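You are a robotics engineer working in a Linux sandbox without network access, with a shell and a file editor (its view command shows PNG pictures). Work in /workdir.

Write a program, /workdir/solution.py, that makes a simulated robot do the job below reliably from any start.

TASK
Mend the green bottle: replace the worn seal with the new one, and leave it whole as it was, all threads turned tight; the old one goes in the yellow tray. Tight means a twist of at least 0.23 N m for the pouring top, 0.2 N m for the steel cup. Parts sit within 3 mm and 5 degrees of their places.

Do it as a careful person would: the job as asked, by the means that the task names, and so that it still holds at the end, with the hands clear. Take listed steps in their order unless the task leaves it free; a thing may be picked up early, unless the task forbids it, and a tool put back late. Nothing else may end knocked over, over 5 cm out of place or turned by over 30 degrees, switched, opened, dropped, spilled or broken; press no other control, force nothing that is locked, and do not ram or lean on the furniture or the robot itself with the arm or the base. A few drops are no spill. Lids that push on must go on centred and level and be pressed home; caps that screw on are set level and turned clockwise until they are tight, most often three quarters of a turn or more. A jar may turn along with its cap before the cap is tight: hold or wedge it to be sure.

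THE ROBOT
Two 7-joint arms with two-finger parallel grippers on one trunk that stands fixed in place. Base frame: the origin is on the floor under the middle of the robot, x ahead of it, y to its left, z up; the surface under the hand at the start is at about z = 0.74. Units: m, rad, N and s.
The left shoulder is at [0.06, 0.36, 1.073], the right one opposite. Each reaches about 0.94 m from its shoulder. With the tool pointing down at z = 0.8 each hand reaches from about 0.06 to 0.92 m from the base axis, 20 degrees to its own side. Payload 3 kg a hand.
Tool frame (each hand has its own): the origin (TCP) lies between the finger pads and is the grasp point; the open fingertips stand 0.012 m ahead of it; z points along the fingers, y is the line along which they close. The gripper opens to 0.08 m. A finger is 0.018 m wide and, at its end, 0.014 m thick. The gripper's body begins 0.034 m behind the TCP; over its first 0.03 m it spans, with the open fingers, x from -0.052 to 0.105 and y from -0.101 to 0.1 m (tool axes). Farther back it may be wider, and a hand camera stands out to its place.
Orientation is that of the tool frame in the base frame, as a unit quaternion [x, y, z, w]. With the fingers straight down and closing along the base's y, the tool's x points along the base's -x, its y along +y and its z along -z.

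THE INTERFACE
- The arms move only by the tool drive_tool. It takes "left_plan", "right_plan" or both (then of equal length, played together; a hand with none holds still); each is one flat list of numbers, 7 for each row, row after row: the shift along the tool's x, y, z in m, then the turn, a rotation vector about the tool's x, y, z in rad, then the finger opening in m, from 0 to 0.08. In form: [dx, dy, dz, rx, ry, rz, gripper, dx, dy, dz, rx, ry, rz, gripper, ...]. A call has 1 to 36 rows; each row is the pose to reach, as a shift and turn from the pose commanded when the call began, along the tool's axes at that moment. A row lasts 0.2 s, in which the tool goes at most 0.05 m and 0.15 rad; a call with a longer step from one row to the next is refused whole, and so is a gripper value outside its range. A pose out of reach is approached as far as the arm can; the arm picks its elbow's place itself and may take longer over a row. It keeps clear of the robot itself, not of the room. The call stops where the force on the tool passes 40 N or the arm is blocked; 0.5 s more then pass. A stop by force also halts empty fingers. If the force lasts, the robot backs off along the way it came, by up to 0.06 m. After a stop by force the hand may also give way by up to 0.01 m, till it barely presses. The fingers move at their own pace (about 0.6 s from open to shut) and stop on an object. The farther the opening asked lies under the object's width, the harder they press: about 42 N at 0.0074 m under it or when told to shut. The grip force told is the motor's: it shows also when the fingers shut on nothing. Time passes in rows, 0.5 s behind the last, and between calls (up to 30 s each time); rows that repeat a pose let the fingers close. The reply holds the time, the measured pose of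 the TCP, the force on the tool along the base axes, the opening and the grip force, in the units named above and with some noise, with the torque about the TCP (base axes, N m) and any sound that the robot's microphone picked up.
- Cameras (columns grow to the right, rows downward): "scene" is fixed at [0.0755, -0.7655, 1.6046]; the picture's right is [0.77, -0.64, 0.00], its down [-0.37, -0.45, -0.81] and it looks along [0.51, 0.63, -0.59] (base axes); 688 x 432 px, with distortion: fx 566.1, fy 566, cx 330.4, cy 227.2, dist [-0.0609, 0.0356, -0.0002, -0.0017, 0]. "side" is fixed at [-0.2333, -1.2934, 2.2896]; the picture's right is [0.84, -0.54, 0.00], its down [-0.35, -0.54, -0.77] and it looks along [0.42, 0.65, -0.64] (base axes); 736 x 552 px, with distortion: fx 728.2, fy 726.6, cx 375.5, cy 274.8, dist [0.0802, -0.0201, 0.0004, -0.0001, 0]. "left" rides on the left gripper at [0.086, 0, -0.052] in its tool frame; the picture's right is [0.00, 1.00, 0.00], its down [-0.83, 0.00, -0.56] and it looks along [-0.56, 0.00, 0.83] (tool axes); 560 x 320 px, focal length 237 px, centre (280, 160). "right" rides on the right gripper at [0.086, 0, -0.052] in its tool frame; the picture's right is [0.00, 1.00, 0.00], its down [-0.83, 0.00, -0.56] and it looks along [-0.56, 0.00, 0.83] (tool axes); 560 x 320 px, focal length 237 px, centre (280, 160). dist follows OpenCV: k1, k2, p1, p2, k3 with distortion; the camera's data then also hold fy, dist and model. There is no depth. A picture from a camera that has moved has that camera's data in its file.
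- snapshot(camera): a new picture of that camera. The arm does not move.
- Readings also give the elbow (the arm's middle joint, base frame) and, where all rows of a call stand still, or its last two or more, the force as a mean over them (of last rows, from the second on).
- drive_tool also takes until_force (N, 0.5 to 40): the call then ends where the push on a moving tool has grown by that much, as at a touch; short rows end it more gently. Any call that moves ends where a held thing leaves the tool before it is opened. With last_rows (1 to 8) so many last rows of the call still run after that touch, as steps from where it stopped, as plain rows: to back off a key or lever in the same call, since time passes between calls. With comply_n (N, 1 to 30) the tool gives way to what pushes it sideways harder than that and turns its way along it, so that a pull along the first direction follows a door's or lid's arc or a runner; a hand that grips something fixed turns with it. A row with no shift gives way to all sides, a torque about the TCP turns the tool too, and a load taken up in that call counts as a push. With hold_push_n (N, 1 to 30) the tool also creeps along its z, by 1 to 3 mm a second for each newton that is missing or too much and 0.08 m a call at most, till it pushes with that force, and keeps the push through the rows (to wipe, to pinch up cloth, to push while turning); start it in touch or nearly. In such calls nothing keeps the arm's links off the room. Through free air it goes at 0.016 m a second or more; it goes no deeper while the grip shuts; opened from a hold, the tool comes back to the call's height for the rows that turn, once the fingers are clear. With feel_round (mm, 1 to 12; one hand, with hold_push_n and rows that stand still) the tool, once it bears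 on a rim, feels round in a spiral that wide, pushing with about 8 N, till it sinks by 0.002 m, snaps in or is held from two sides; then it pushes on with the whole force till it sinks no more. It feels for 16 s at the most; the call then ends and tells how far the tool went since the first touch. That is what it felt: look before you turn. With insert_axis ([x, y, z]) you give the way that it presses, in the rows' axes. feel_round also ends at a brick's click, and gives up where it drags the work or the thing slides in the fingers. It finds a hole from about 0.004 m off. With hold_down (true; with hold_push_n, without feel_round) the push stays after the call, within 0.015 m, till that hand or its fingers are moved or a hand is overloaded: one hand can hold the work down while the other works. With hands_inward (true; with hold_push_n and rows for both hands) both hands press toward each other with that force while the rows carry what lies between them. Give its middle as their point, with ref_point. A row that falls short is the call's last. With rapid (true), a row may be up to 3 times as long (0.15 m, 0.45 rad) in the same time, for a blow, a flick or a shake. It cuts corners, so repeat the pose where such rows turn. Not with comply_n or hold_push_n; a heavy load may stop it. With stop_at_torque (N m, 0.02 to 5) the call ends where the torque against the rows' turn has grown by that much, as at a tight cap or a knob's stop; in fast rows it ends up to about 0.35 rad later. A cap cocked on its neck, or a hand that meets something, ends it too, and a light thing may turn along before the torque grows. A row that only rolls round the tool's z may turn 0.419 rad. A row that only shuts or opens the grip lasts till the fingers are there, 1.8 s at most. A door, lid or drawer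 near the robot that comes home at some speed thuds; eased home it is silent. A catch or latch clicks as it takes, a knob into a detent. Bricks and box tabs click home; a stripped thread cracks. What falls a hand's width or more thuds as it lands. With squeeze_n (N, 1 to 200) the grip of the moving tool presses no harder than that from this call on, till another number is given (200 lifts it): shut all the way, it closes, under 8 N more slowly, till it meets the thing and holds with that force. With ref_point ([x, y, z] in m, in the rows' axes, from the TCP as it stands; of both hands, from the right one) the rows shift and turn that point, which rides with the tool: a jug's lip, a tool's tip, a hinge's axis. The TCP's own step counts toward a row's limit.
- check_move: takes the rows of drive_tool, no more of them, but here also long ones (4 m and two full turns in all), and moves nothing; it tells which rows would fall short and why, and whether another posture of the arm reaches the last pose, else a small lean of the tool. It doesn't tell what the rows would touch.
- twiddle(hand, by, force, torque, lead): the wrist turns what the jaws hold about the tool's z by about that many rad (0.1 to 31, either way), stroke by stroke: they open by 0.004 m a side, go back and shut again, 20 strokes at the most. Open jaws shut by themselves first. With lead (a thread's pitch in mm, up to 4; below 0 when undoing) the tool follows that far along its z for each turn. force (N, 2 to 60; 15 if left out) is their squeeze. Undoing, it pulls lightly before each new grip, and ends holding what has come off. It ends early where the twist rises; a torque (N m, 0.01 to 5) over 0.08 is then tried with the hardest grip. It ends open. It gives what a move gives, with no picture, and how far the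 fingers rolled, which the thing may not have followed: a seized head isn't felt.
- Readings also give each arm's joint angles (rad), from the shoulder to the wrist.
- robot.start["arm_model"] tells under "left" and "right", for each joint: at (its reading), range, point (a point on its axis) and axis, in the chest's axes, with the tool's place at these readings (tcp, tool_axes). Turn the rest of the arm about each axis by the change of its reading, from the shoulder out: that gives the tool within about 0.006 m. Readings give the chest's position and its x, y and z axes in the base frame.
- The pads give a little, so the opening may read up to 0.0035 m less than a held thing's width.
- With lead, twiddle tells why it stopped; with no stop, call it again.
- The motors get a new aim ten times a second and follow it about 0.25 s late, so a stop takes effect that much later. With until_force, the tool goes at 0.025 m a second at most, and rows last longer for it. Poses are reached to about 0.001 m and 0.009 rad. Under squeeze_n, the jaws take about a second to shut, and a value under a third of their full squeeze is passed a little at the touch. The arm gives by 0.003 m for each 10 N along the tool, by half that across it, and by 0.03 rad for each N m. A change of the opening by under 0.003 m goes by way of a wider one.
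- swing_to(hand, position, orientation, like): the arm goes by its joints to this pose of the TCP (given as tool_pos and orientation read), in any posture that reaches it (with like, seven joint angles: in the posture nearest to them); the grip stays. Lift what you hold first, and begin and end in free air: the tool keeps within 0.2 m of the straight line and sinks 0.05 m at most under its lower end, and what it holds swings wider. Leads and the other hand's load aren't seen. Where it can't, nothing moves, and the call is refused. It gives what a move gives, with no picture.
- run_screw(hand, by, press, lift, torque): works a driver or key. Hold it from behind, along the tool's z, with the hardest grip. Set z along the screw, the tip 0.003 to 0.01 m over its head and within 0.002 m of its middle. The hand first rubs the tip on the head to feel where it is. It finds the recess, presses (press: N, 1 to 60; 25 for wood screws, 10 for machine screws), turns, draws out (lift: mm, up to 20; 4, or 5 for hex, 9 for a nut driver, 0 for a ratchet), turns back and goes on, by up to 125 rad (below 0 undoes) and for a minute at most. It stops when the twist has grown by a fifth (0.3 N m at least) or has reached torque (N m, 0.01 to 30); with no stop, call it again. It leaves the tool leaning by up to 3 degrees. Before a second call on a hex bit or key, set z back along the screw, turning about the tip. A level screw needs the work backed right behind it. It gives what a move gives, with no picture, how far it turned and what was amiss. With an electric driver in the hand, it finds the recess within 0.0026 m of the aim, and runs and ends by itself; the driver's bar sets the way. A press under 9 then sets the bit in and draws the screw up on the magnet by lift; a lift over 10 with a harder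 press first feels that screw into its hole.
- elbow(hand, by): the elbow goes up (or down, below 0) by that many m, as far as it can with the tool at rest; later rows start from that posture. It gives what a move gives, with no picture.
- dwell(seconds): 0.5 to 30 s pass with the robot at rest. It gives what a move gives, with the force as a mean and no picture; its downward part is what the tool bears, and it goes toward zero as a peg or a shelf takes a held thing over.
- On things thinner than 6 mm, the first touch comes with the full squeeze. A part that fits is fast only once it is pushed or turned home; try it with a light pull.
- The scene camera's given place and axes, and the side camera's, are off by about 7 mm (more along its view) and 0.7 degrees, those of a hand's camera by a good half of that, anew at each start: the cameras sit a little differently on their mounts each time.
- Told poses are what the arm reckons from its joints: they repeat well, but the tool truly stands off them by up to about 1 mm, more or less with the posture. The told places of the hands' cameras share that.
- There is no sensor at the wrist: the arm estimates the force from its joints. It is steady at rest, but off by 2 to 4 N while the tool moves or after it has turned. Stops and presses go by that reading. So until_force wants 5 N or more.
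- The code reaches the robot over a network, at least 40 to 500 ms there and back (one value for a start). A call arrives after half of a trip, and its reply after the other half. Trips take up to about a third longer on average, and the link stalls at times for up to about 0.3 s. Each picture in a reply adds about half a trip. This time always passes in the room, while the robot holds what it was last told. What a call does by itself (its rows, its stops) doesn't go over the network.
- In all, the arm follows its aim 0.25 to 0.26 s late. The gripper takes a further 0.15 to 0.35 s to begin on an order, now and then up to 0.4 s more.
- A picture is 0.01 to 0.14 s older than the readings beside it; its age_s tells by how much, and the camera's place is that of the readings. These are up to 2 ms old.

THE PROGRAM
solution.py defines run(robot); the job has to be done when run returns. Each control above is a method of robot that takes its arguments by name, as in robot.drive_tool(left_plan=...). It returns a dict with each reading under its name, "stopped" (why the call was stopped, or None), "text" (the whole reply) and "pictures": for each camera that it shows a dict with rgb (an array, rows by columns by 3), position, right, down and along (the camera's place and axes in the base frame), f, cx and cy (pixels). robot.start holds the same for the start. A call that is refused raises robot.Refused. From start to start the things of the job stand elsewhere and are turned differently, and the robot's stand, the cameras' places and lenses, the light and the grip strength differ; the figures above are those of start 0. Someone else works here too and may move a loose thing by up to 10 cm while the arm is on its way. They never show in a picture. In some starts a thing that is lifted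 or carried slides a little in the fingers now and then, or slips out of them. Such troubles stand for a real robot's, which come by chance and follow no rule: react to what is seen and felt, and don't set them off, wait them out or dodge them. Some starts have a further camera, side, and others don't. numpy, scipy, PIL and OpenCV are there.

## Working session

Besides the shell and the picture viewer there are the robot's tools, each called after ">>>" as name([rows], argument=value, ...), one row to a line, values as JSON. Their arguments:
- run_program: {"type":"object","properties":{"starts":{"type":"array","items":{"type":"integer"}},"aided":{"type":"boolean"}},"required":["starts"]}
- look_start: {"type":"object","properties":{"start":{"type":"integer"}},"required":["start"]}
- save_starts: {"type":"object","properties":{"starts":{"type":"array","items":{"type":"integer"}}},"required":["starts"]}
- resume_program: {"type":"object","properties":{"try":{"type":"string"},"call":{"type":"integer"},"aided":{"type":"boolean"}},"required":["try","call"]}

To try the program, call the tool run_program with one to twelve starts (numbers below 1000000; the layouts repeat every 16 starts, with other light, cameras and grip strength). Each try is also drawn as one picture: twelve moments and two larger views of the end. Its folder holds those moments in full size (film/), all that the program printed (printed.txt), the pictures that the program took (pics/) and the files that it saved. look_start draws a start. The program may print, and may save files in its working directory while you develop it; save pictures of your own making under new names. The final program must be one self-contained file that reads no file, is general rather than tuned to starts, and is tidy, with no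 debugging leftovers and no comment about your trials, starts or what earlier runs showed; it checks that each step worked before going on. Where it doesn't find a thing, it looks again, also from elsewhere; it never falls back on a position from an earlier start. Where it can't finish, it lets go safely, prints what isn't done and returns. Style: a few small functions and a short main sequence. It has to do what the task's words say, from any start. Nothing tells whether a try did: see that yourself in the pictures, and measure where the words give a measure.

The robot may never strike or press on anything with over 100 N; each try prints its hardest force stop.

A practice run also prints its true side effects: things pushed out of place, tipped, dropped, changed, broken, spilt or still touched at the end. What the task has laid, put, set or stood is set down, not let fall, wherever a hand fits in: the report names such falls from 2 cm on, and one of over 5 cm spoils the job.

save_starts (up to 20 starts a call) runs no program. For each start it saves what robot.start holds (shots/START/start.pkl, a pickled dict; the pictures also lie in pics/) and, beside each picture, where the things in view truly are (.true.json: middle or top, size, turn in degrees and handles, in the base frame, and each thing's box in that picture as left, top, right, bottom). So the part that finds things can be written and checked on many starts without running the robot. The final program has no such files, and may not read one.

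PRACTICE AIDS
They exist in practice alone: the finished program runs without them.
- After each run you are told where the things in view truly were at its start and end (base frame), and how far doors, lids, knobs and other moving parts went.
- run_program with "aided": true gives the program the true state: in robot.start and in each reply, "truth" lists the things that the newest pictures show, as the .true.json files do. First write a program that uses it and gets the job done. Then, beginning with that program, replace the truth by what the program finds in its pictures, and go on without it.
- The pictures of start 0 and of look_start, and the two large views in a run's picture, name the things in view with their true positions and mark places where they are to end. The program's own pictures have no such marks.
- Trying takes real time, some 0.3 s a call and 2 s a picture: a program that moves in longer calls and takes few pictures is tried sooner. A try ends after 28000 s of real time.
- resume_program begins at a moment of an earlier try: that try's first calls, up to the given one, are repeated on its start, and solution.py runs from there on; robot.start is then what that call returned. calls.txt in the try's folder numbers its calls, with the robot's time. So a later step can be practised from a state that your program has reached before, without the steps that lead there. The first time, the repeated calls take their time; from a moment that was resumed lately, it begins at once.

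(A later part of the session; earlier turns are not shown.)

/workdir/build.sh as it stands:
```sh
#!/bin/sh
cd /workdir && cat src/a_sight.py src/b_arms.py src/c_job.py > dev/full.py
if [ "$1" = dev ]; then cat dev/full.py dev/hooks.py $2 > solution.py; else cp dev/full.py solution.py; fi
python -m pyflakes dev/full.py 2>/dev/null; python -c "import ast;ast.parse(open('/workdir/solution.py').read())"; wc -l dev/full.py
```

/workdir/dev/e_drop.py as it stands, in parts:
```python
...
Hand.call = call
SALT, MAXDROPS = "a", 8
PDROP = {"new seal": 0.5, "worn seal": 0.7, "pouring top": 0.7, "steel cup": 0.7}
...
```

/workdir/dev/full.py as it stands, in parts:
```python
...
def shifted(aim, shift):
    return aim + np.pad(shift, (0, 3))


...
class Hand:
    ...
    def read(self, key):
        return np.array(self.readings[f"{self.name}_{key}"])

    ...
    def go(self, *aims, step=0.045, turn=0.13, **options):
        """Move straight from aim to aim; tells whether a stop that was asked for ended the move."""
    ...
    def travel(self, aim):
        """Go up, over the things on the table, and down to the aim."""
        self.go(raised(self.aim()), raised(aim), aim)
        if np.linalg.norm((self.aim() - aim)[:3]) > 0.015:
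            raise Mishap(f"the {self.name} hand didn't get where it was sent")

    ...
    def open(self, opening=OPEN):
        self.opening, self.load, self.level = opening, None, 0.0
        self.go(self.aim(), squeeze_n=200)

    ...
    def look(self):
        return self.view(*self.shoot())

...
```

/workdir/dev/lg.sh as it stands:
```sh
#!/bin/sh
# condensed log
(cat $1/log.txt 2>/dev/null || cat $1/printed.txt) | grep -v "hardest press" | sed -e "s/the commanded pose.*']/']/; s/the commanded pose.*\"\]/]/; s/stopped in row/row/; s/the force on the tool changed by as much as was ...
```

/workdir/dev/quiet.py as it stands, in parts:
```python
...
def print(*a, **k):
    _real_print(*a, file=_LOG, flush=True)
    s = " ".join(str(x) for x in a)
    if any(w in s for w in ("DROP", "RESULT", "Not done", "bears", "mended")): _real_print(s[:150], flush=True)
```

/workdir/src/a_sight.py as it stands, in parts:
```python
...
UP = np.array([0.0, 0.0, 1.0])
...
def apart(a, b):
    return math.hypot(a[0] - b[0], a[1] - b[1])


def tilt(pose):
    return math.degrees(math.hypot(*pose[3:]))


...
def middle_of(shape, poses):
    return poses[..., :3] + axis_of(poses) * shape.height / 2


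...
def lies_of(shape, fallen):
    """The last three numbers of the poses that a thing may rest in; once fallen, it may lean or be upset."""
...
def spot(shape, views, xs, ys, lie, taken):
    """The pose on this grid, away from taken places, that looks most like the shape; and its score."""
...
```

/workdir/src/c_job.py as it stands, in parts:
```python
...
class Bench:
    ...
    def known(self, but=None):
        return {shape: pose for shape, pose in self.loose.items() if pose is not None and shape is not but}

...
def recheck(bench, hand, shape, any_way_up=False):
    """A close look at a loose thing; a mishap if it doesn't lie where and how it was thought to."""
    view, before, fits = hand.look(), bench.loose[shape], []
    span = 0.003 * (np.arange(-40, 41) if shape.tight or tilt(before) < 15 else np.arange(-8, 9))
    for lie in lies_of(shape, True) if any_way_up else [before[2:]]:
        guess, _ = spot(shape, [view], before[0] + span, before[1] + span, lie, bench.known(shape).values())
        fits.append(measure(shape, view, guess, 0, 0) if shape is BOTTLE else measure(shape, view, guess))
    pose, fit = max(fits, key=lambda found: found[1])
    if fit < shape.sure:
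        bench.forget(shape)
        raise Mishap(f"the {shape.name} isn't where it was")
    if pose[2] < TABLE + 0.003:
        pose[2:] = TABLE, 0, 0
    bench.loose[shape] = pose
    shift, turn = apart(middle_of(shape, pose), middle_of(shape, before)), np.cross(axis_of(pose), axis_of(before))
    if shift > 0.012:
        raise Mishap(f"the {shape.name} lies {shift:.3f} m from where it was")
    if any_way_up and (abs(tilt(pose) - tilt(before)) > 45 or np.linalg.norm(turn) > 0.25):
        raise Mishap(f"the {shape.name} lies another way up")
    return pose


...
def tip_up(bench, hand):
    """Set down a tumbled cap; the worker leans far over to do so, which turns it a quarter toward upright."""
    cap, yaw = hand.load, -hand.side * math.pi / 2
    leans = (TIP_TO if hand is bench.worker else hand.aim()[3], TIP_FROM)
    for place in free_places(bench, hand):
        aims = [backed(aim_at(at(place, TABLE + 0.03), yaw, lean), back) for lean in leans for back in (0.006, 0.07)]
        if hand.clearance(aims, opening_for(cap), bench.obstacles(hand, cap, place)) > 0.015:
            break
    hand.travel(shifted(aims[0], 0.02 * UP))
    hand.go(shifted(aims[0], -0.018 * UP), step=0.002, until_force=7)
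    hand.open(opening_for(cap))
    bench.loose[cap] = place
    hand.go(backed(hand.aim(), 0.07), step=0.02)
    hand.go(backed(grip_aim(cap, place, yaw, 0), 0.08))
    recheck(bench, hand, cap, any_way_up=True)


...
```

```bash
cd /workdir; F='measure steel.*like 0.[0-3]\|measure pouring.*like 0.[0-5]'; dev/lg.sh runs/025_start101 | sed -n '/STEP put_on ..pouring/,$p' | grep -v "$F\|screw False" | head -120; dev/lg.sh runs/025_start110 | awk '$1>560 && $1<740' | grep -v "$F" 
```

```text
 356.8 STEP put_on ['pouring top'] cpu 14
 372.8 spot pouring top [0.54 0.255] score 0.47 err [0. 2. 0.] tilt 0.0/180
 372.8 find_tray [0.6697 0.1649] true [0.671, 0.165, 0.744]
 415.7 spot pouring top [0.54 0.255] score 0.55 err [0. 2. 0.] tilt 0.0/180
 415.7 find_tray [0.6696 0.1653] true [0.671, 0.165, 0.744]
 420.2 choose_azimuth 66 (bearing 28)
 429.6 measure bottle [ 0.6466 -0.0408 0.74 ] like 0.66 err [0.6 2.2 0.5] tilt 0.0/0
 432.9 measure bottle [ 0.6453 -0.0413 0.74 ] like 0.57 err [-0.7 1.7 0.5] tilt 0.0/0
 436.8 grip right bottle True w 0.0591 f 26.0
 436.8 slide_bottle [ 0.6453 -0.0413]
 444.3 measure neck [ 0.6445 -0.0434 0.855 ] like 0.93 err [ 0.5 -0.4 -0.5] tilt 0.0/0
 444.3 best_grip left pouring top [0.54 0.255] cost 0.52 lean,yaw [0.0, -32.0]
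 450.8 measure pouring top [0.5392 0.2534 0.77 ] like 0.69 err [-0.8 0.4 30. ] tilt 180.0/180
Trying again: the pouring top lies another way up.
 464.4 measure neck [ 0.6447 -0.0431 0.855 ] like 0.93 err [ 0.7 -0.1 -0.5] tilt 0.0/0
 464.4 best_grip left pouring top [0.5392 0.2534] cost 0.59 lean,yaw [26.0, -123.0]
 470.7 measure pouring top [0.5385 0.2516 0.7417] like 0.63 err [-1.5 -1.4 1.7] tilt 4.5/180
 470.7 measure pouring top [0.5405 0.2541 0.77 ] like 0.83 err [ 0.5 1.1 30. ] tilt 180.0/180
 483.3 grip left pouring top True w 0.0508 f 25.9
 484.6 ++ in hand pouring top [ 4.9 0.4 19.4] tilt 180 at [0.5519 0.2717 0.7966]
Trying again: the pouring top has to be laid ready first.
 493.8 ++ in hand pouring top [-14.9 -0.1 14.7] tilt 96 at [0.5911 0.3154 0.7934]
 497.4 >> left ['row 15 (left hand): FORCE'] F [-0.2 -1.6 1. ] p [0.5909 0.3147 0.7713]
 498.6 ** moved pouring top [0.591, 0.319, 0.767] -> [0.588, 0.315, 0.766] tilt 90
 503.5 measure pouring top [0.6674 0.1998 0.766 ] like 0.62 err [ 82.4 -115.2 15. ] tilt 90.0/90
 503.5 measure pouring top [0.5814 0.3017 0.766 ] like 0.62 err [ -3.6 -13.3 15. ] tilt 90.0/90
 503.5 measure pouring top [0.5847 0.3011 0.766 ] like 0.92 err [ -0.3 -13.9 15. ] tilt 90.0/90
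 503.5 measure pouring top [0.5874 0.3019 0.766 ] like 0.61 err [ 2.4 -13.1 15. ] tilt 90.0/90
 503.5 measure pouring top [0.5146 0.1981 0.766 ] like 0.66 err [ -70.4 -116.9 15. ] tilt 90.0/90
 503.5 measure pouring top [0.5847 0.3254 0.766 ] like 0.84 err [-0.3 10.4 15. ] tilt 90.0/90
 503.5 measure pouring top [0.5834 0.3255 0.766 ] like 0.74 err [-1.6 10.5 15. ] tilt 90.0/90
Trying again: the pouring top lies another way up.
 518.3 measure neck [ 0.644 -0.0438 0.855 ] like 0.93 err [-0. -0.8 -0.5] tilt 0.0/0
 518.3 best_grip left pouring top [0.5847 0.3011] cost 0.73 lean,yaw [26.0, -86.0]
 524.4 measure pouring top [0.5805 0.3024 0.766 ] like 0.66 err [ -4.5 -12.6 15. ] tilt 90.0/90
 524.4 measure pouring top [0.5845 0.3023 0.766 ] like 0.87 err [ -0.5 -12.7 15. ] tilt 90.0/90
 524.4 measure pouring top [0.587 0.3021 0.766 ] like 0.77 err [ 2. -12.9 15. ] tilt 90.0/90
 524.4 measure pouring top [0.5847 0.3251 0.766 ] like 0.73 err [-0.3 10.1 15. ] tilt 90.0/90
 524.4 measure pouring top [0.5854 0.3108 0.77 ] like 0.60 err [ 0.4 -4.2 19. ] tilt 180.0/90
 536.3 grip left pouring top True w 0.0511 f 25.9
 537.6 ++ in hand pouring top [ 4.5 -0.3 21.3] tilt 90 at [0.583 0.3373 0.8071]
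Trying again: the pouring top has to be laid ready first.
 546.5 ++ in hand pouring top [-14.7 0.3 14.9] tilt 7 at [0.5906 0.3141 0.7934]
 551.0 ++ in hand pouring top [-14. -0.1 15.1] tilt 3 at [0.5901 0.3146 0.7619]
 551.0 >> left ['row 19 (left hand): FORCE'] F [ 0.5 -0.1 1.4] p [0.5901 0.3146 0.7619]
 557.1 measure pouring top [0.5913 0.321 0.7397] like 0.88 err [ 0.3 0. -0.3] tilt 0.6/0
 557.1 measure pouring top [0.6676 0.1997 0.766 ] like 0.62 err [ 76.6 -121.3 26. ] tilt 90.0/0
 557.1 measure pouring top [0.5146 0.1993 0.766 ] like 0.67 err [ -76.4 -121.7 26. ] tilt 90.0/0
 567.4 measure neck [ 0.6438 -0.0438 0.855 ] like 0.92 err [-0.2 0.2 -0.5] tilt 0.0/0
 567.4 best_grip left pouring top [0.5913 0.321 ] cost 0.29 lean,yaw [0.0, -84.0]
 573.3 measure pouring top [0.5913 0.321 0.7399] like 0.89 err [ 0.3 0. -0.1] tilt 0.4/0
 579.6 measure pouring top [0.5912 0.3211 0.7399] like 0.91 err [ 0.2 0.1 -0.1] tilt 0.4/0
 584.8 grip left pouring top True w 0.0506 f 26.0
 586.0 ++ in hand pouring top [-0.4 -0. 18.8] tilt 0 at [0.5909 0.3215 0.7978]
 590.8 see_load pouring top hang 18.7 tilt 0.4 err [-0. 0.7 -0.3] tilt 0.4/0
 595.1 >> left ['row 9 (left hand): FORCE'] F [-0.6 -0.3 0.9] p [ 0.6442 -0.0431 0.8898]
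 595.1 lower pouring top off [0.5 0.4 0.1] F [-0.6 -0.3 0.9] true [ 0.644 -0.044 0.871] tilt 0 to bottle [0. 0.]
 652.1 nip 0.36 [0, 0, -3, -1, -3, 0, -3, -3, -3, 0, -3, -2, -2, -2, -2, 5, 11] wound 727 Tz 0.02 0.24 F [ 1.8 -1.2 1.8] true z 0.8650 yaw -8.0 tilt 0 bottle z 0.7405 yaw -60.0
The pouring top bears a twist of 0.36 N m.
 656.3 measure pouring top [ 0.6442 -0.0433 0.865 ] like 0.90 err [ 0.2 0.7 -0. ] tilt 0.0/0
 656.3 STEP upset ['steel cup'] cpu 57
 667.8 grip left steel cup True w 0.0587 f 25.6
 671.0 ** moved steel cup [0.439, 0.241, 0.766] -> [0.44, 0.24, 0.806] tilt 83
 672.2 ** moved steel cup [0.44, 0.24, 0.806] -> [0.439, 0.241, 0.778] tilt 84
 674.0 ** moved steel cup [0.439, 0.241, 0.778] -> [0.439, 0.241, 0.772] tilt 84
 674.0 >> left ['row 6 (left hand): FORCE'] F [ 0.4 0.1 -0.7] p [0.4402 0.2365 0.7749]
 678.1 RESULT steel cup True yaw -77 [0.439 0.241 0.765] -> [0.439, 0.24, 0.77] 90 12.0
 679.8 STEP put_on ['steel cup'] cpu 57
 695.2 spot steel cup [0.435 0.24 ] score 0.53 err [-4. 0. -4.5] tilt 0.0/90
 695.2 find_tray [0.6691 0.1649] true [0.671, 0.165, 0.744]
 703.2 measure pouring top [ 0.6445 -0.043 0.865 ] like 0.91 err [ 0.5 1. -0. ] tilt 0.0/0
 703.2 best_grip left steel cup [0.435 0.24 ] cost 0.31 lean,yaw [0.0, -98.0]
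 709.2 measure steel cup [0.4412 0.2386 0.7414] like 0.45 err [ 2.2 -1.4 -3.1] tilt 6.4/90
 709.2 measure steel cup [0.4415 0.2154 0.77 ] like 0.50 err [ 2.5 -24.6 25.5] tilt 90.0/90
 709.2 measure steel cup [0.4456 0.217 0.77 ] like 0.46 err [ 6.6 -23. 25.5] tilt 90.0/90
 709.2 measure steel cup [0.4328 0.2649 0.77 ] like 0.56 err [-6.2 24.9 25.5] tilt 90.0/90
 709.2 measure steel cup [0.4302 0.2655 0.77 ] like 0.49 err [-8.8 25.5 25.5] tilt 90.0/90
Trying again: the steel cup lies another way up.
 721.5 measure pouring top [ 0.6438 -0.0433 0.865 ] like 0.90 err [-0.2 0.7 -0. ] tilt 0.0/0
 721.5 best_grip left steel cup [0.4328 0.2649] cost 1.48 lean,yaw [26.0, -79.0]
 727.8 measure steel cup [0.5784 0.2276 0.7312] like 0.42 err [139.4 -12.4 -13.3] tilt 8.6/90
 727.8 measure steel cup [0.4455 0.2127 0.77 ] like 0.57 err [ 6.5 -27.3 25.5] tilt 90.0/90
 727.8 measure steel cup [0.4476 0.2136 0.77 ] like 0.48 err [ 8.6 -26.4 25.5] tilt 90.0/90
 727.8 measure steel cup [0.4327 0.2664 0.77 ] like 0.61 err [-6.3 26.4 25.5] tilt 90.0/90
 727.8 measure steel cup [0.4328 0.2664 0.77 ] like 0.61 err [-6.2 26.4 25.5] tilt 90.0/90
 740.2 grip left steel cup True w 0.0587 f 26.2
 741.4 ++ in hand steel cup [10. 0.4 29.6] tilt 89 at [0.4348 0.2608 0.8115]
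Trying again: the steel cup has to be laid ready first.
 749.2 ++ in hand steel cup [-22.1 0.3 20.3] tilt 173 at [0.4397 0.1336 0.793 ]
 752.5 ++ in hand steel cup [-22.4 -0.2 20.1] tilt 176 at [0.4401 0.1357 0.7721]
 752.5 >> left ['row 14 (left hand): FORCE'] F [-0.6 0.2 -0.5] p [0.4401 0.1357 0.7721]
 758.8 measure steel cup [0.4402 0.1409 0.7436] like 0.73 err [0.2 0.9 4.1] tilt 1.0/180
 758.8 measure steel cup [0.4154 0.1314 0.77 ] like 0.49 err [-24.6 -8.6 30.5] tilt 90.0/180
 758.8 measure steel cup [0.4206 0.1247 0.77 ] like 0.45 err [-19.4 -15.3 30.5] tilt 90.0/180
 758.8 measure steel cup [0.4339 0.1198 0.77 ] like 0.40 err [ -6.1 -20.2 30.5] tilt 90.0/180
 758.8 measure steel cup [0.4339 0.1198 0.77 ] like 0.40 err [ -6.1 -20.2 30.5] tilt 90.0/180
 758.8 measure steel cup [0.4601 0.1223 0.77 ] like 0.45 err [ 20.1 -17.7 30.5] tilt 90.0/180
 758.8 measure steel cup [0.4663 0.1276 0.77 ] like 0.49 err [ 26.3 -12.4 30.5] tilt 90.0/180
 758.8 measure steel cup [0.4669 0.141 0.77 ] like 0.41 err [26.9 1. 30.5] tilt 90.0/180
 758.8 measure steel cup [0.4135 0.1408 0.77 ] like 0.43 err [-26.5 0.8 30.5] tilt 90.0/180
 758.8 measure steel cup [0.4402 0.1417 0.791 ] like 0.83 err [ 0.2 1.7 51.5] tilt 180.0/180
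Trying again: the steel cup lies another way up.
 769.8 measure pouring top [ 0.6437 -0.0432 0.8649] like 0.91 err [ 0.7 0.8 -0.1] tilt 0.0/0
 769.8 best_grip left steel cup [0.4402 0.1417] cost 0.30 lean,yaw [26.0, -20.0]
 778.6 measure steel cup [0.4399 0.1402 0.7416] like 0.84 err [-0.1 0.2 2.1] tilt 1.7/180
 778.6 measure steel cup [0.4394 0.1401 0.791 ] like 0.91 err [-0.6 0.1 51.5] tilt 180.0/180
 790.3 grip left steel cup True w 0.0589 f 26.6
 791.5 ++ in hand steel cup [10.3 -0.2 28.8] tilt 180 at [0.4199 0.1463 0.8069]
Trying again: the steel cup has to be laid ready first.
 800.0 ++ in hand steel cup [-22. -0.4 18.8] tilt 96 at [0.4404 0.1346 0.7931]
 803.0 ++ in hand steel cup [-21.3 0. 19.5] tilt 93 at [0.4401 0.1347 0.7749]
 803.0 >> left ['row 12 (left hand): FORCE'] F [-0.4 -1.1 0.1] p [0.4401 0.1347 0.7749]
 809.0 measure steel cup [0.4366 0.1271 0.7385] like 0.41 err [-0.4 -9.9 -6. ] tilt 1.0/90
 809.0 measure steel cup [0.4404 0.1128 0.77 ] like 0.46 err [ 3.4 -24.2 25.5] tilt 90.0/90
Trying again: the steel cup lies another way up.
 821.0 measure pouring top [ 0.6437 -0.0436 0.8652] like 0.90 err [-0.3 0.4 0.2] tilt 0.0/0
 821.0 best_grip left steel cup [0.4404 0.1128] cost 0.49 lean,yaw [26.0, -83.0]
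 826.9 measure steel cup [0.4441 0.0783 0.7296] like 0.42 err [ 7.1 -58.7 -14.9] tilt 7.6/90
 826.9 measure steel cup [0.4362 0.1154 0.77 ] like 0.60 err [ -0.8 -21.6 25.5] tilt 90.0/90
 826.9 measure steel cup [0.438 0.1633 0.77 ] like 0.47 err [ 1. 26.3 25.5] tilt 90.0/90
 560.2 measure pouring top [0.4287 0.2424 0.7397] like 0.85 err [-0.3 0.4 -0.3] tilt 0.2/0
 566.5 measure pouring top [0.4286 0.2418 0.7394] like 0.91 err [-0.4 -0.2 -0.6] tilt 0.4/0
 571.3 grip left pouring top True w 0.0508 f 24.6
 572.5 ++ in hand pouring top [-0.1 0.3 18.4] tilt 0 at [0.4288 0.2422 0.7984]
 577.1 see_load pouring top hang 18.7 tilt 0.3 err [-0.6 0.3 -0.6] tilt 0.3/0
 581.6 >> left ['row 9 (left hand): FORCE'] F [-1. 1.8 0.4] p [ 0.6902 -0.0632 0.8896]
 581.6 lower pouring top off [-0.2 -0.1 -0.1] F [-1. 1.8 0.4] true [ 0.69 -0.063 0.871] tilt 0 to bottle [0. 0.]
 585.4 screw False wound 110 Tz -0.15 0.98 F [ 0.4 -1.7 -3.4] true z 0.8700 yaw -51.0 tilt 0 bottle z 0.7405 yaw -100.0
 591.5 screw False wound 220 Tz -0.30 1.14 F [ 1.7 -4.3 -0.7] true z 0.8690 yaw -161.0 tilt 0 bottle z 0.7405 yaw -100.0
 598.3 screw False wound 330 Tz -0.30 1.22 F [ 1.9 -3.5 -2.2] true z 0.8680 yaw 89.0 tilt 0 bottle z 0.7405 yaw -100.0
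 604.5 screw False wound 440 Tz -0.21 1.05 F [ 1.4 -2.7 0.2] true z 0.8670 yaw -21.0 tilt 0 bottle z 0.7405 yaw -100.0
 611.2 screw False wound 550 Tz -0.23 1.24 F [ 2.7 -3.4 0.1] true z 0.8660 yaw -131.0 tilt 0 bottle z 0.7405 yaw -100.0
 616.2 >> left ['row 1 (left hand): the held thing left the tool'] F [0. 0.7 0.4] p [ 0.6899 -0.0628 0.8851]
 623.7 measure pouring top [ 0.6903 -0.0626 0.8667] like 0.91 err [0.3 0.4 0.7] tilt 0.0/0
 633.1 screw False wound 440 Tz 0.33 1.23 F [-3.4 3. 1.7] true z 0.8670 yaw -21.0 tilt 0 bottle z 0.7405 yaw -100.0
 639.2 screw False wound 330 Tz 0.30 1.06 F [-5.7 2. 2.7] true z 0.8680 yaw 89.0 tilt 0 bottle z 0.7405 yaw -101.0
 645.5 screw False wound 220 Tz 0.42 1.02 F [-2.9 1.1 1.7] true z 0.8690 yaw -161.0 tilt 0 bottle z 0.7405 yaw -101.0
 651.6 screw False wound 110 Tz 0.38 0.97 F [-2.8 1.9 3.2] true z 0.8700 yaw -51.0 tilt 0 bottle z 0.7405 yaw -101.0
 658.0 screw False wound -0 Tz 0.36 1.12 F [-2.4 2.4 1.8] true z 0.8710 yaw 59.0 tilt 0 bottle z 0.7395 yaw -101.0
 661.5 ** moved pouring top [0.69, -0.063, 0.886] -> [0.691, -0.063, 0.927] tilt 0
 661.5 best_grip left pouring top [0.44 0.11] cost 0.54 lean,yaw [0.0, -128.0]
 666.0 see_load pouring top hang 18.8 tilt 0.1 err [ 0.2 -0.5 0. ] tilt 0.1/0
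 670.4 >> left ['row 8 (left hand): FORCE'] F [ 0.1 -0.3 0.4] p [0.4403 0.1104 0.7588]
 670.4 lower pouring top off [0.3 0.2 0. ] F [ 0.1 -0.3 0.4] true [0.44 0.11 0.74] tilt 0 to bottle [-250. 173.]
 673.9 measure pouring top [0.4406 0.1103 0.7395] like 0.88 err [ 0.6 0.3 -0.5] tilt 0.4/0
 679.6 measure neck [ 0.6904 -0.0632 0.855 ] like 0.93 err [ 0.4 -0.2 -0.5] tilt 0.0/0
 679.6 best_grip left pouring top [0.4406 0.1103] cost 0.52 lean,yaw [0.0, -128.0]
 685.0 measure pouring top [0.4401 0.1101 0.7401] like 0.87 err [0.1 0.1 0.1] tilt 0.4/0
 692.2 measure pouring top [0.44 0.1097 0.7397] like 0.90 err [ 0. -0.3 -0.3] tilt 0.1/0
 697.1 grip left pouring top True w 0.0508 f 24.2
 703.2 see_load pouring top hang 18.8 tilt 0.4 err [-0. 0.1 0.1] tilt 0.4/0
 707.7 >> left ['row 9 (left hand): FORCE'] F [-0.7 0.6 0.8] p [ 0.6898 -0.0638 0.8898]
 707.7 lower pouring top off [-0.8 -0.2 -0. ] F [-0.7 0.6 0.8] true [ 0.69 -0.063 0.871] tilt 0 to bottle [0. 0.]
 711.3 screw False wound 110 Tz -0.35 0.89 F [ 0.5 -1.4 -1.8] true z 0.8700 yaw -51.0 tilt 0 bottle z 0.7405 yaw -101.0
 718.0 screw False wound 220 Tz -0.20 1.06 F [ 2.3 -3.6 -1. ] true z 0.8690 yaw -161.0 tilt 0 bottle z 0.7405 yaw -101.0
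 725.2 screw False wound 330 Tz -0.17 1.04 F [ 0.1 -0.9 -0.4] true z 0.8680 yaw 89.0 tilt 0 bottle z 0.7405 yaw -101.0
 731.2 screw False wound 440 Tz -0.34 0.96 F [ 1.5 -5.4 -0.7] true z 0.8670 yaw -21.0 tilt 0 bottle z 0.7405 yaw -102.0
 737.2 screw False wound 550 Tz -0.46 1.15 F [ 1.3 -2.5 -1. ] true z 0.8670 yaw -131.0 tilt 0 bottle z 0.7405 yaw -102.0
```

```bash
cd /workdir; ls runs/025_start107/film; grep -n " 48[0-9]\.\| 49[0-7]\." runs/025_start107/calls.txt | cut -c1-200; python - <<'EOF'
import sys; sys.path.insert(0,'dev')
import data,cv2,glob
fs=sorted(glob.glob('/workdir/runs/025_start107/film/*'))
print(fs)
EOF
```

```text
00_0s.png
01_23s.png
02_65s.png
03_89s.png
04_129s.png
05_163s.png
06_229s.png
07_290s.png
08_405s.png
09_503s.png
10_654s.png
11_717s.png
293:293 480.4 s drive_tool
294:294 482.4 s drive_tool
295:295 483.7 s drive_tool
296:296 485.1 s drive_tool
297:297 486.2 s dwell
298:298 486.4 s snapshot
299:299 487.9 s drive_tool
300:300 488.7 s drive_tool
301:301 491.7 s drive_tool
302:302 492.9 s drive_tool
303:303 493.8 s drive_tool
304:304 494.7 s drive_tool
305:305 495.8 s drive_tool
306:306 496.7 s drive_tool
307:307 497.5 s drive_tool
['/workdir/runs/025_start107/film/00_0s.png', '/workdir/runs/025_start107/film/01_23s.png', '/workdir/runs/025_start107/film/02_65s.png', '/workdir/runs/025_start107/film/03_89s.png', '/workdir/runs/025_start107/film/04_129s.png', '/workdir/runs/025_start107/film/05_163s.png', '/workdir/runs/025_start107/film/06_229s.png', '/workdir/runs/025_start107/film/07_290s.png', '/workdir/runs/025_start107/film/08_405s.png', '/workdir/runs/025_start107/film/09_503s.png', '/workdir/runs/025_start107/film/10_654s.png', '/workdir/runs/025_start107/film/11_717s.png']
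```

View /workdir/runs/025_start107/film.png

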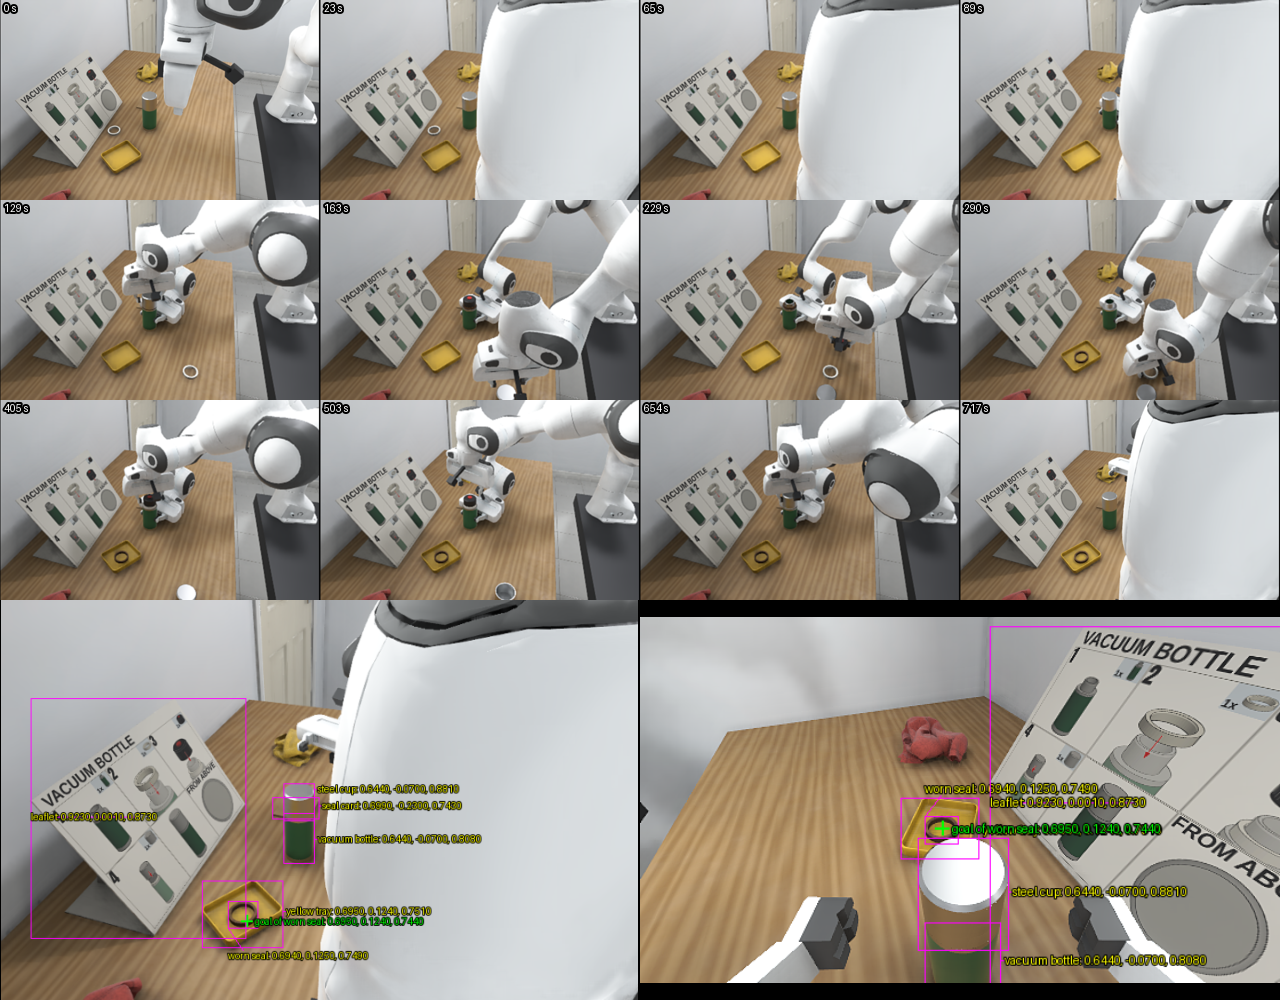

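```bash
cd /workdir; python - <<'EOF'
p='src/c_job.py'; s=open(p).read()
def rep(a,b):
    global s
    assert s.count(a)==1,(s.count(a),a); s=s.replace(a,b)
rep('''    view, before, fits = hand.look(), bench.loose[shape], []
    span = 0.003 * (np.arange(-40, 41) if shape.tight or tilt(before) < 15 else np.arange(-8, 9))
    for lie in lies_of(shape, True) if any_way_up else [before[2:]]:
        guess, _ = spot(shape, [view], before[0] + span, before[1] + span, lie, bench.known(shape).values())
''','''    view, before, fits = hand.look(), bench.loose[shape], []
    middle = middle_of(shape, before)
    for lie in lies_of(shape, True) if any_way_up else [before[2:]]:
        reach = 0.12 if math.hypot(*lie[1:]) < 0.25 else 0.02 + shape.height / 2
        span = np.arange(-reach, reach, 0.003)
        guess, _ = spot(shape, [view], middle[0] + span, middle[1] + span, lie, bench.known(shape).values())
''')
rep('''apart(middle_of(shape, pose), middle_of(shape, before)), np.cross''','''apart(middle_of(shape, pose), middle), np.cross''')
rep('''    hand.travel(shifted(aims[0], 0.02 * UP))
    hand.go(shifted(aims[0], -0.018''','''    hand.travel(aims[-1])
    hand.go(shifted(aims[0], 0.02 * UP))
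    hand.go(shifted(aims[0], -0.018''')
open(p,'w').write(s)
EOF
sed -i 's/SALT, MAXDROPS = "a", 8/SALT, MAXDROPS = "b", 5/; s/^PDROP = .*/PDROP = {"new seal": 0.3, "worn seal": 0.4, "pouring top": 0.8, "steel cup": 0.8}/' dev/e_drop.py; ./build.sh dev "dev/e_drop.py"
```

```text
1093 dev/full.py
```

>>> run_program(starts=[100,102,105,106,108,111], aided=true)

```text
start 100: the program ran to its end; ended at 2032 s after 982 calls; force stops 0; side effects: none; picture: runs/026_start100/film.png
truly, at the start (base frame, m): vacuum bottle middle [0.565, -0.084, 0.808], turned -72.0 degrees; new seal middle [0.684, -0.124, 0.745], turned -178.0 degrees; steel cup middle [0.565, -0.084, 0.881], turned -72.0 degrees; scrap tray top [0.698, -0.013, 0.744], turned -176.0 degrees; seal card middle [0.692, -0.229, 0.743], turned -93.0 degrees; yellow baby t-shirt middle [0.723, -0.529, 0.763], its own corners (two of the hem, then the upper outer ends) [[0.779, -0.578, 0.775], [0.627, -0.58, 0.742], [0.709, -0.434, 0.741], [0.798, -0.561, 0.767]], the middle of its top edge [0.79, -0.575, 0.742], 25% lying open; yellow tray middle [0.698, -0.013, 0.751], turned -176.0 degrees
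truly, at the end (base frame, m): vacuum bottle middle [0.563, -0.083, 0.808], turned -80.0 degrees; new seal middle [0.439, 0.122, 0.745], turned 144.0 degrees; pouring top middle [0.242, -0.028, 0.755], turned -94.0 degrees; steel cup middle [0.55, 0.11, 0.765], turned 20.0 degrees; worn seal middle [0.563, -0.083, 0.86], turned -81.0 degrees; scrap tray top [0.698, -0.013, 0.744], turned -176.0 degrees; seal card middle [0.692, -0.229, 0.743], turned -93.0 degrees; yellow tray middle [0.698, -0.013, 0.751], turned -176.0 degrees; leaflet middle [0.907, -0.104, 0.873], turned -92.0 degrees; red baby t-shirt middle [0.723, 0.417, 0.76], its own corners (two of the hem, then the upper outer ends) [[0.679, 0.438, 0.741], [0.711, 0.435, 0.742], [0.661, 0.448, 0.743], [0.754, 0.363, 0.741]], the middle of its top edge [0.73, 0.486, 0.742], 28% lying open
  64.0 DROP new seal row 3 / 16 from [ 0.6874 -0.1323  0.7936] at [ 0.6258 -0.069   0.9608] -> [0.689, -0.129, 0.745] tilt 0
 261.4 DROP steel cup row 4 / 10 from [ 0.5637 -0.0823  0.9357] at [0.5509 0.1104 0.9212] -> [0.549, 0.107, 0.765] tilt 0
 412.5 DROP pouring top row 3 / 9 from [ 0.564  -0.0833  0.9305] at [0.4195 0.0101 0.9168] -> [0.242, -0.028, 0.755] tilt 180
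Not done: take off the pouring top; put the worn seal in the tray; fit the new seal; screw on the pouring top; screw on the steel cup

start 102: the program ran to its end; ended at 1065 s after 542 calls; force stops 0; side effects: flask seal worn was dropped, not set down; picture: runs/026_start102/film.png
truly, at the start (base frame, m): vacuum bottle middle [0.754, -0.048, 0.808], turned -107.0 degrees; new seal middle [0.822, -0.195, 0.745], turned -106.0 degrees; steel cup middle [0.754, -0.048, 0.881], turned -107.0 degrees; scrap tray top [0.756, 0.123, 0.744], turned -93.0 degrees; seal card middle [0.786, -0.283, 0.743], turned -99.0 degrees
truly, at the end (base frame, m): vacuum bottle middle [0.756, -0.048, 0.808], turned -107.0 degrees; new seal middle [0.756, -0.048, 0.86], turned -135.0 degrees; steel cup middle [0.756, -0.048, 0.881], turned 155.0 degrees; worn seal middle [0.757, 0.123, 0.749], turned -27.0 degrees; scrap tray top [0.758, 0.123, 0.744], turned -93.0 degrees; seal card middle [0.786, -0.283, 0.743], turned -99.0 degrees; leaflet middle [0.973, -0.029, 0.873], turned -89.0 degrees; yellow tray middle [0.758, 0.123, 0.751], turned -93.0 degrees
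  69.0 DROP new seal row 11 / 24 from [ 0.822  -0.1943  0.7944] at [ 0.611  -0.0187  0.9594] -> [0.629, -0.041, 0.745] tilt 0
 396.9 DROP worn seal row 3 / 6 from [0.7533 0.1232 0.9603] at [0.7539 0.1231 0.7884] -> [0.754, 0.124, 0.749] tilt 0
 569.6 DROP pouring top row 3 / 13 from [0.5341 0.1686 0.7986] at [0.5833 0.107  0.9602] -> [0.536, 0.168, 0.755] tilt 0
The pouring top bears a twist of 0.56 N m.
 785.4 DROP steel cup row 4 / 14 from [0.4305 0.2301 0.8136] at [0.5228 0.1372 0.9598] -> [0.702, 0.214, 0.765] tilt 180
The steel cup bears a twist of 0.72 N m.
The bottle is mended.

start 105: the program ran to its end; ended at 1772 s after 834 calls; force stops 0; side effects: none; picture: runs/026_start105/film.png
truly, at the start (base frame, m): vacuum bottle middle [0.613, -0.037, 0.808], turned -108.0 degrees; new seal middle [0.829, -0.087, 0.745], turned -86.0 degrees; steel cup middle [0.613, -0.037, 0.881], turned -108.0 degrees; scrap tray top [0.779, 0.209, 0.744], turned -121.0 degrees; yellow tray middle [0.779, 0.209, 0.751], turned -121.0 degrees; seal card middle [0.736, -0.151, 0.743], turned -90.0 degrees
truly, at the end (base frame, m): vacuum bottle middle [0.61, -0.035, 0.808], turned -102.0 degrees; new seal middle [0.61, -0.035, 0.86], turned 4.0 degrees; steel cup middle [0.61, -0.035, 0.881], turned 143.0 degrees; worn seal middle [0.778, 0.21, 0.749], turned -50.0 degrees; scrap tray top [0.778, 0.209, 0.744], turned -121.0 degrees; seal card middle [0.736, -0.151, 0.743], turned -90.0 degrees; yellow tray middle [0.778, 0.209, 0.751], turned -121.0 degrees; leaflet middle [0.984, 0.02, 0.873], turned -93.0 degrees
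 188.2 DROP steel cup row 2 / 13 from [ 0.6111 -0.0354  0.9359] at [0.5309 0.1019 0.9603] -> [0.532, 0.024, 0.77] tilt 90
 573.0 DROP worn seal row 0 / 10 from [ 0.6087 -0.0382  0.9091] at [ 0.6326 -0.0048  0.9603] -> [0.609, -0.039, 0.868] tilt 11
 646.1 DROP new seal row 10 / 13 from [0.4405 0.1299 0.7938] at [ 0.6098 -0.0397  0.9076] -> [0.601, -0.032, 0.875] tilt 38
1247.3 DROP pouring top row 7 / 13 from [0.5524 0.129  0.799 ] at [ 0.607  -0.0205  0.9598] -> [0.605, 0.021, 0.755] tilt 0
The pouring top bears a twist of 0.60 N m.
1520.5 DROP steel cup row 9 / 12 from [0.4914 0.2301 0.8141] at [ 0.616  -0.0467  0.947 ] -> [0.503, -0.012, 0.77] tilt 90
The steel cup bears a twist of 0.54 N m.
The bottle is mended.

start 106: the program ran to its end; ended at 805 s after 454 calls; force stops 0; side effects: none; picture: runs/026_start106/film.png
truly, at the start (base frame, m): vacuum bottle middle [0.591, 0.067, 0.808], turned -123.0 degrees; new seal middle [0.736, 0.016, 0.745], turned -147.0 degrees; steel cup middle [0.591, 0.067, 0.881], turned -123.0 degrees; scrap tray top [0.662, 0.198, 0.744], turned -100.0 degrees; yellow tray middle [0.662, 0.198, 0.751], turned -100.0 degrees; seal card middle [0.695, -0.199, 0.743], turned -90.0 degrees; red baby t-shirt middle [0.723, 0.467, 0.76], its own corners (two of the hem, then the upper outer ends) [[0.679, 0.488, 0.741], [0.711, 0.484, 0.742], [0.661, 0.497, 0.743], [0.754, 0.413, 0.741]], the middle of its top edge [0.731, 0.536, 0.742], 28% lying open; leaflet middle [0.894, -0.06, 0.873], turned -92.0 degrees
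truly, at the end (base frame, m): vacuum bottle middle [0.589, 0.065, 0.808], turned -120.0 degrees; new seal middle [0.589, 0.065, 0.86], turned 129.0 degrees; steel cup middle [0.589, 0.065, 0.881], turned 127.0 degrees; worn seal middle [0.662, 0.197, 0.749], turned -68.0 degrees; scrap tray top [0.662, 0.198, 0.744], turned -100.0 degrees; yellow tray middle [0.662, 0.198, 0.751], turned -100.0 degrees; seal card middle [0.695, -0.199, 0.743], turned -90.0 degrees; leaflet middle [0.894, -0.06, 0.873], turned -92.0 degrees; red baby t-shirt middle [0.723, 0.467, 0.76], its own corners (two of the hem, then the upper outer ends) [[0.679, 0.488, 0.741], [0.711, 0.484, 0.742], [0.661, 0.497, 0.743], [0.754, 0.413, 0.741]], the middle of its top edge [0.731, 0.536, 0.742], 28% lying open
 346.6 DROP pouring top row 0 / 12 from [0.5406 0.2906 0.7993] at [0.5403 0.2905 0.92  ] -> [0.519, 0.279, 0.755] tilt 0
The pouring top bears a twist of 0.67 N m.
 553.8 DROP steel cup row 5 / 12 from [0.441  0.3383 0.8143] at [0.5256 0.1825 0.9599] -> [0.611, 0.316, 0.765] tilt 180
The steel cup bears a twist of 0.81 N m.
The bottle is mended.

start 108: the program ran to its end; ended at 939 s after 551 calls; force stops 0; side effects: none; picture: runs/026_start108/film.png
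truly, at the start (base frame, m): vacuum bottle middle [0.735, 0.092, 0.808], turned -163.0 degrees; new seal middle [0.702, -0.164, 0.751], turned 79.0 degrees; steel cup middle [0.735, 0.092, 0.881], turned -163.0 degrees; scrap tray top [0.766, 0.234, 0.744], turned -88.0 degrees; seal card middle [0.74, -0.174, 0.743], turned -61.0 degrees; yellow baby t-shirt middle [0.823, -0.429, 0.763], its own corners (two of the hem, then the upper outer ends) [[0.879, -0.478, 0.775], [0.727, -0.48, 0.742], [0.809, -0.334, 0.741], [0.898, -0.461, 0.767]], the middle of its top edge [0.89, -0.475, 0.742], 25% lying open; yellow tray middle [0.766, 0.234, 0.751], turned -88.0 degrees
truly, at the end (base frame, m): vacuum bottle middle [0.733, 0.091, 0.808], turned -164.0 degrees; steel cup middle [0.733, 0.091, 0.881], turned 127.0 degrees; worn seal middle [0.776, 0.231, 0.749], turned -85.0 degrees; scrap tray top [0.778, 0.231, 0.744], turned -89.0 degrees; seal card middle [0.741, -0.174, 0.743], turned -61.0 degrees; leaflet middle [0.99, 0.042, 0.873], turned -95.0 degrees; yellow tray middle [0.778, 0.231, 0.751], turned -89.0 degrees
  57.2 DROP new seal row 13 / 20 from [ 0.701  -0.1644  0.7995] at [0.4391 0.2592 0.9616] -> [0.433, 0.271, 0.745] tilt 0
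 299.0 DROP pouring top row 7 / 11 from [0.7334 0.0927 0.9305] at [0.5899 0.2699 0.8321] -> [0.678, 0.253, 0.766] tilt 90
 427.9 DROP worn seal row 0 / 14 from [0.7337 0.0922 0.9094] at [0.7371 0.105  0.9597] -> [0.734, 0.092, 0.86] tilt 0
 521.1 DROP pouring top row 5 / 12 from [0.6115 0.3025 0.799 ] at [0.692  0.1611 0.9595] -> [0.657, 0.225, 0.755] tilt 0
The pouring top bears a twist of 0.54 N m.
 700.8 DROP steel cup row 9 / 13 from [0.4802 0.3301 0.8142] at [0.7317 0.0919 0.9604] -> [0.544, 0.159, 0.765] tilt 180
The steel cup bears a twist of 0.56 N m.
The bottle is mended.

start 111: the program ran to its end; ended at 1002 s after 508 calls; force stops 0; side effects: flask seal worn was dropped, not set down; picture: runs/026_start111/film.png
truly, at the start (base frame, m): vacuum bottle middle [0.747, -0.025, 0.808], turned -45.0 degrees; new seal middle [0.767, -0.285, 0.745], turned -96.0 degrees; steel cup middle [0.747, -0.025, 0.881], turned -45.0 degrees; scrap tray top [0.6, -0.041, 0.744], turned -7.0 degrees; seal card middle [0.639, -0.275, 0.743], turned -88.0 degrees; yellow tray middle [0.6, -0.041, 0.751], turned -7.0 degrees; red baby t-shirt middle [0.723, 0.417, 0.76], its own corners (two of the hem, then the upper outer ends) [[0.679, 0.438, 0.741], [0.711, 0.434, 0.742], [0.661, 0.447, 0.743], [0.754, 0.363, 0.741]], the middle of its top edge [0.731, 0.486, 0.742], 28% lying open
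truly, at the end (base frame, m): vacuum bottle middle [0.748, -0.026, 0.808], turned -33.0 degrees; new seal middle [0.748, -0.026, 0.86], turned -120.0 degrees; steel cup middle [0.748, -0.026, 0.881], turned 48.0 degrees; worn seal middle [0.596, -0.044, 0.749], turned -54.0 degrees; scrap tray top [0.597, -0.047, 0.744], turned -11.0 degrees; leaflet middle [0.915, -0.025, 0.873], turned -90.0 degrees; yellow tray middle [0.597, -0.047, 0.751], turned -11.0 degrees; seal card middle [0.639, -0.275, 0.743], turned -88.0 degrees; red baby t-shirt middle [0.723, 0.417, 0.76], its own corners (two of the hem, then the upper outer ends) [[0.679, 0.438, 0.741], [0.711, 0.434, 0.742], [0.661, 0.447, 0.743], [0.754, 0.363, 0.741]], the middle of its top edge [0.731, 0.486, 0.742], 28% lying open
 178.6 DROP steel cup row 2 / 14 from [ 0.7164 -0.0243  0.9355] at [0.5937 0.0971 0.9609] -> [0.641, 0.05, 0.765] tilt 0
 410.2 DROP worn seal row 1 / 6 from [ 0.6012 -0.0418  0.9601] at [ 0.5986 -0.041   0.8737] -> [0.598, -0.04, 0.749] tilt 0
 572.8 DROP pouring top row 8 / 13 from [0.5394 0.1899 0.7986] at [ 0.7149 -0.027   0.9606] -> [0.688, 0.281, 0.755] tilt 0
The pouring top bears a twist of 0.55 N m.
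 801.5 DROP steel cup row 4 / 14 from [0.4392 0.2494 0.8141] at [0.5319 0.1567 0.96  ] -> [0.5, 0.189, 0.765] tilt 0
The steel cup bears a twist of 0.61 N m.
The bottle is mended.
```

```bash
cd /workdir; for s in 102 111; do dev/lg.sh runs/026_start$s | sed -n '/DROP worn/,/STEP put_on/p' | cut -c1-170; echo; done
```

```text
 396.9 DROP worn seal row 3 / 6 from [0.7533 0.1232 0.9603] at [0.7539 0.1231 0.7884] -> [0.754, 0.124, 0.749] tilt 0
Trying again: the left hand was stopped: forced: the held thing left the tool.
 410.2 measure neck [ 0.7069 -0.046 0.855 ] like 0.96 err [ 0.9 1. -1.5] tilt 0.0/2
 418.7 grip left worn seal False w 0.0392 f 24.9
Trying again: the worn seal isn't on the bottle.
 440.3 spot worn seal [0.755 0.125] score 0.81 err [ 1. 1. -4.] tilt 0.0/0
 440.3 spot worn seal [0.745 0.135] score 0.72 err [-9. 11. 18.] tilt 0.0/0
 440.3 spot worn seal [0.75 0.13] score 0.44 err [-4. 6. 11.7] tilt 37.2/0
 440.3 spot worn seal [0.75 0.125] score 0.39 err [-4. 1. 11.7] tilt 37.2/0
 440.3 spot worn seal [0.75 0.13] score 0.44 err [-4. 6. 11.7] tilt 37.2/0
 440.3 spot worn seal [0.75 0.135] score 0.38 err [-4. 11. 11.7] tilt 37.2/0
 440.3 spot worn seal [0.745 0.13 ] score 0.54 err [-9. 6. 21.8] tilt 83.1/0
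 440.3 spot worn seal [0.815 0.48 ] score 0.34 err [ 61. 356. 21.8] tilt 83.1/0
 440.3 find_tray [0.7536 0.126 ] true [0.756, 0.123, 0.744]
 463.1 measure worn seal [0.753 0.1241 0.7463] like 0.74 err [-1. 0.1 2.3] tilt 3.6/0
 463.1 best_grip left worn seal [0.753 0.1241] cost 1.09 lean,yaw [0.0, -39.0]
 463.1 best_grip left worn seal [0.753 0.1241] cost 1.15 lean,yaw [0.0, -39.0]
 470.3 measure worn seal [0.7534 0.1236 0.7436] like 0.85 err [-0.6 -0.4 -0.4] tilt 0.9/0
 473.7 measure worn seal [0.7533 0.1235 0.7438] like 0.87 err [-0.7 -0.5 -0.2] tilt 0.9/0
 479.1 grip left worn seal True w 0.0509 f 24.6
 480.6 ++ in hand worn seal [-0.5 -0.1 13.7] tilt 0 at [0.7527 0.1244 0.7977]
 480.6 best_grip left worn seal [0.7536 0.126 ] cost 0.81 lean,yaw [0.0, -39.0]
 484.3 find_tray [0.7553 0.1239] true [0.756, 0.123, 0.744]
 484.3 best_grip left worn seal [0.7553 0.1239] cost 0.84 lean,yaw [0.0, -39.0]
 488.5 see_load worn seal hang 13.4 tilt 0.4 err [-0.3 0.1 -0.7] tilt 0.4/0
 493.4 lower worn seal off [1.1 0. 0.1] F [-2.8 1.6 2.4] true [0.757 0.124 0.744] tilt 0 to bottle [ 51. 171.]
 497.9 measure worn seal [0.7564 0.1232 0.7438] like 0.87 err [ 0.4 -0.8 -0.2] tilt 0.6/0
 497.9 STEP put_on ['new seal'] cpu 72

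 410.2 DROP worn seal row 1 / 6 from [ 0.6012 -0.0418 0.9601] at [ 0.5986 -0.041 0.8737] -> [0.598, -0.04, 0.749] tilt 0
Trying again: the left hand was stopped: forced: the held thing left the tool.
 422.6 choose_azimuth 71 (bearing 27)
 433.6 measure bottle [ 0.7175 -0.0265 0.74 ] like 0.70 err [1.5 0.5 0.5] tilt 0.0/0
 437.6 measure bottle [ 0.7155 -0.0259 0.74 ] like 0.57 err [-0.5 1.1 0.5] tilt 0.0/0
 442.4 grip right bottle True w 0.0594 f 27.0
 442.4 slide_bottle [ 0.7155 -0.0259]
 450.1 measure neck [ 0.7141 -0.0274 0.855 ] like 0.95 err [-0.9 -0.4 -0.5] tilt 0.0/1
 458.4 grip left worn seal False w 0.0398 f 27.3
Trying again: the worn seal isn't on the bottle.
 480.4 spot worn seal [ 0.6 -0.045] score 0.59 err [ 2. -5. -4.] tilt 0.0/0
 480.4 spot worn seal [ 0.595 -0.025] score 0.54 err [-3. 15. 18.] tilt 0.0/0
 480.4 spot worn seal [ 0.595 -0.04 ] score 0.35 err [-3. 0. 11.7] tilt 37.2/0
 480.4 spot worn seal [ 0.595 -0.045] score 0.34 err [-3. -5. 11.7] tilt 37.2/0
 480.4 spot worn seal [ 0.6 -0.035] score 0.36 err [ 2. 5. 11.7] tilt 37.2/0
 480.4 spot worn seal [ 0.595 -0.03 ] score 0.44 err [-3. 10. 21.8] tilt 83.1/0
 480.4 spot worn seal [ 0.69 -0.06] score 0.36 err [ 92. -20. 21.8] tilt 83.1/0
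 480.4 spot worn seal [0.67 0.375] score 0.36 err [ 72. 415. 21.8] tilt 83.1/0
 480.4 find_tray None true [0.6, -0.041, 0.744]
 499.4 measure worn seal [ 0.5985 -0.0402 0.7435] like 0.53 err [ 0.5 -0.2 -0.5] tilt 4.0/0
 499.4 best_grip left worn seal [ 0.5985 -0.0402] cost inf lean,yaw None
 499.4 STEP put_on ['new seal'] cpu 55
```

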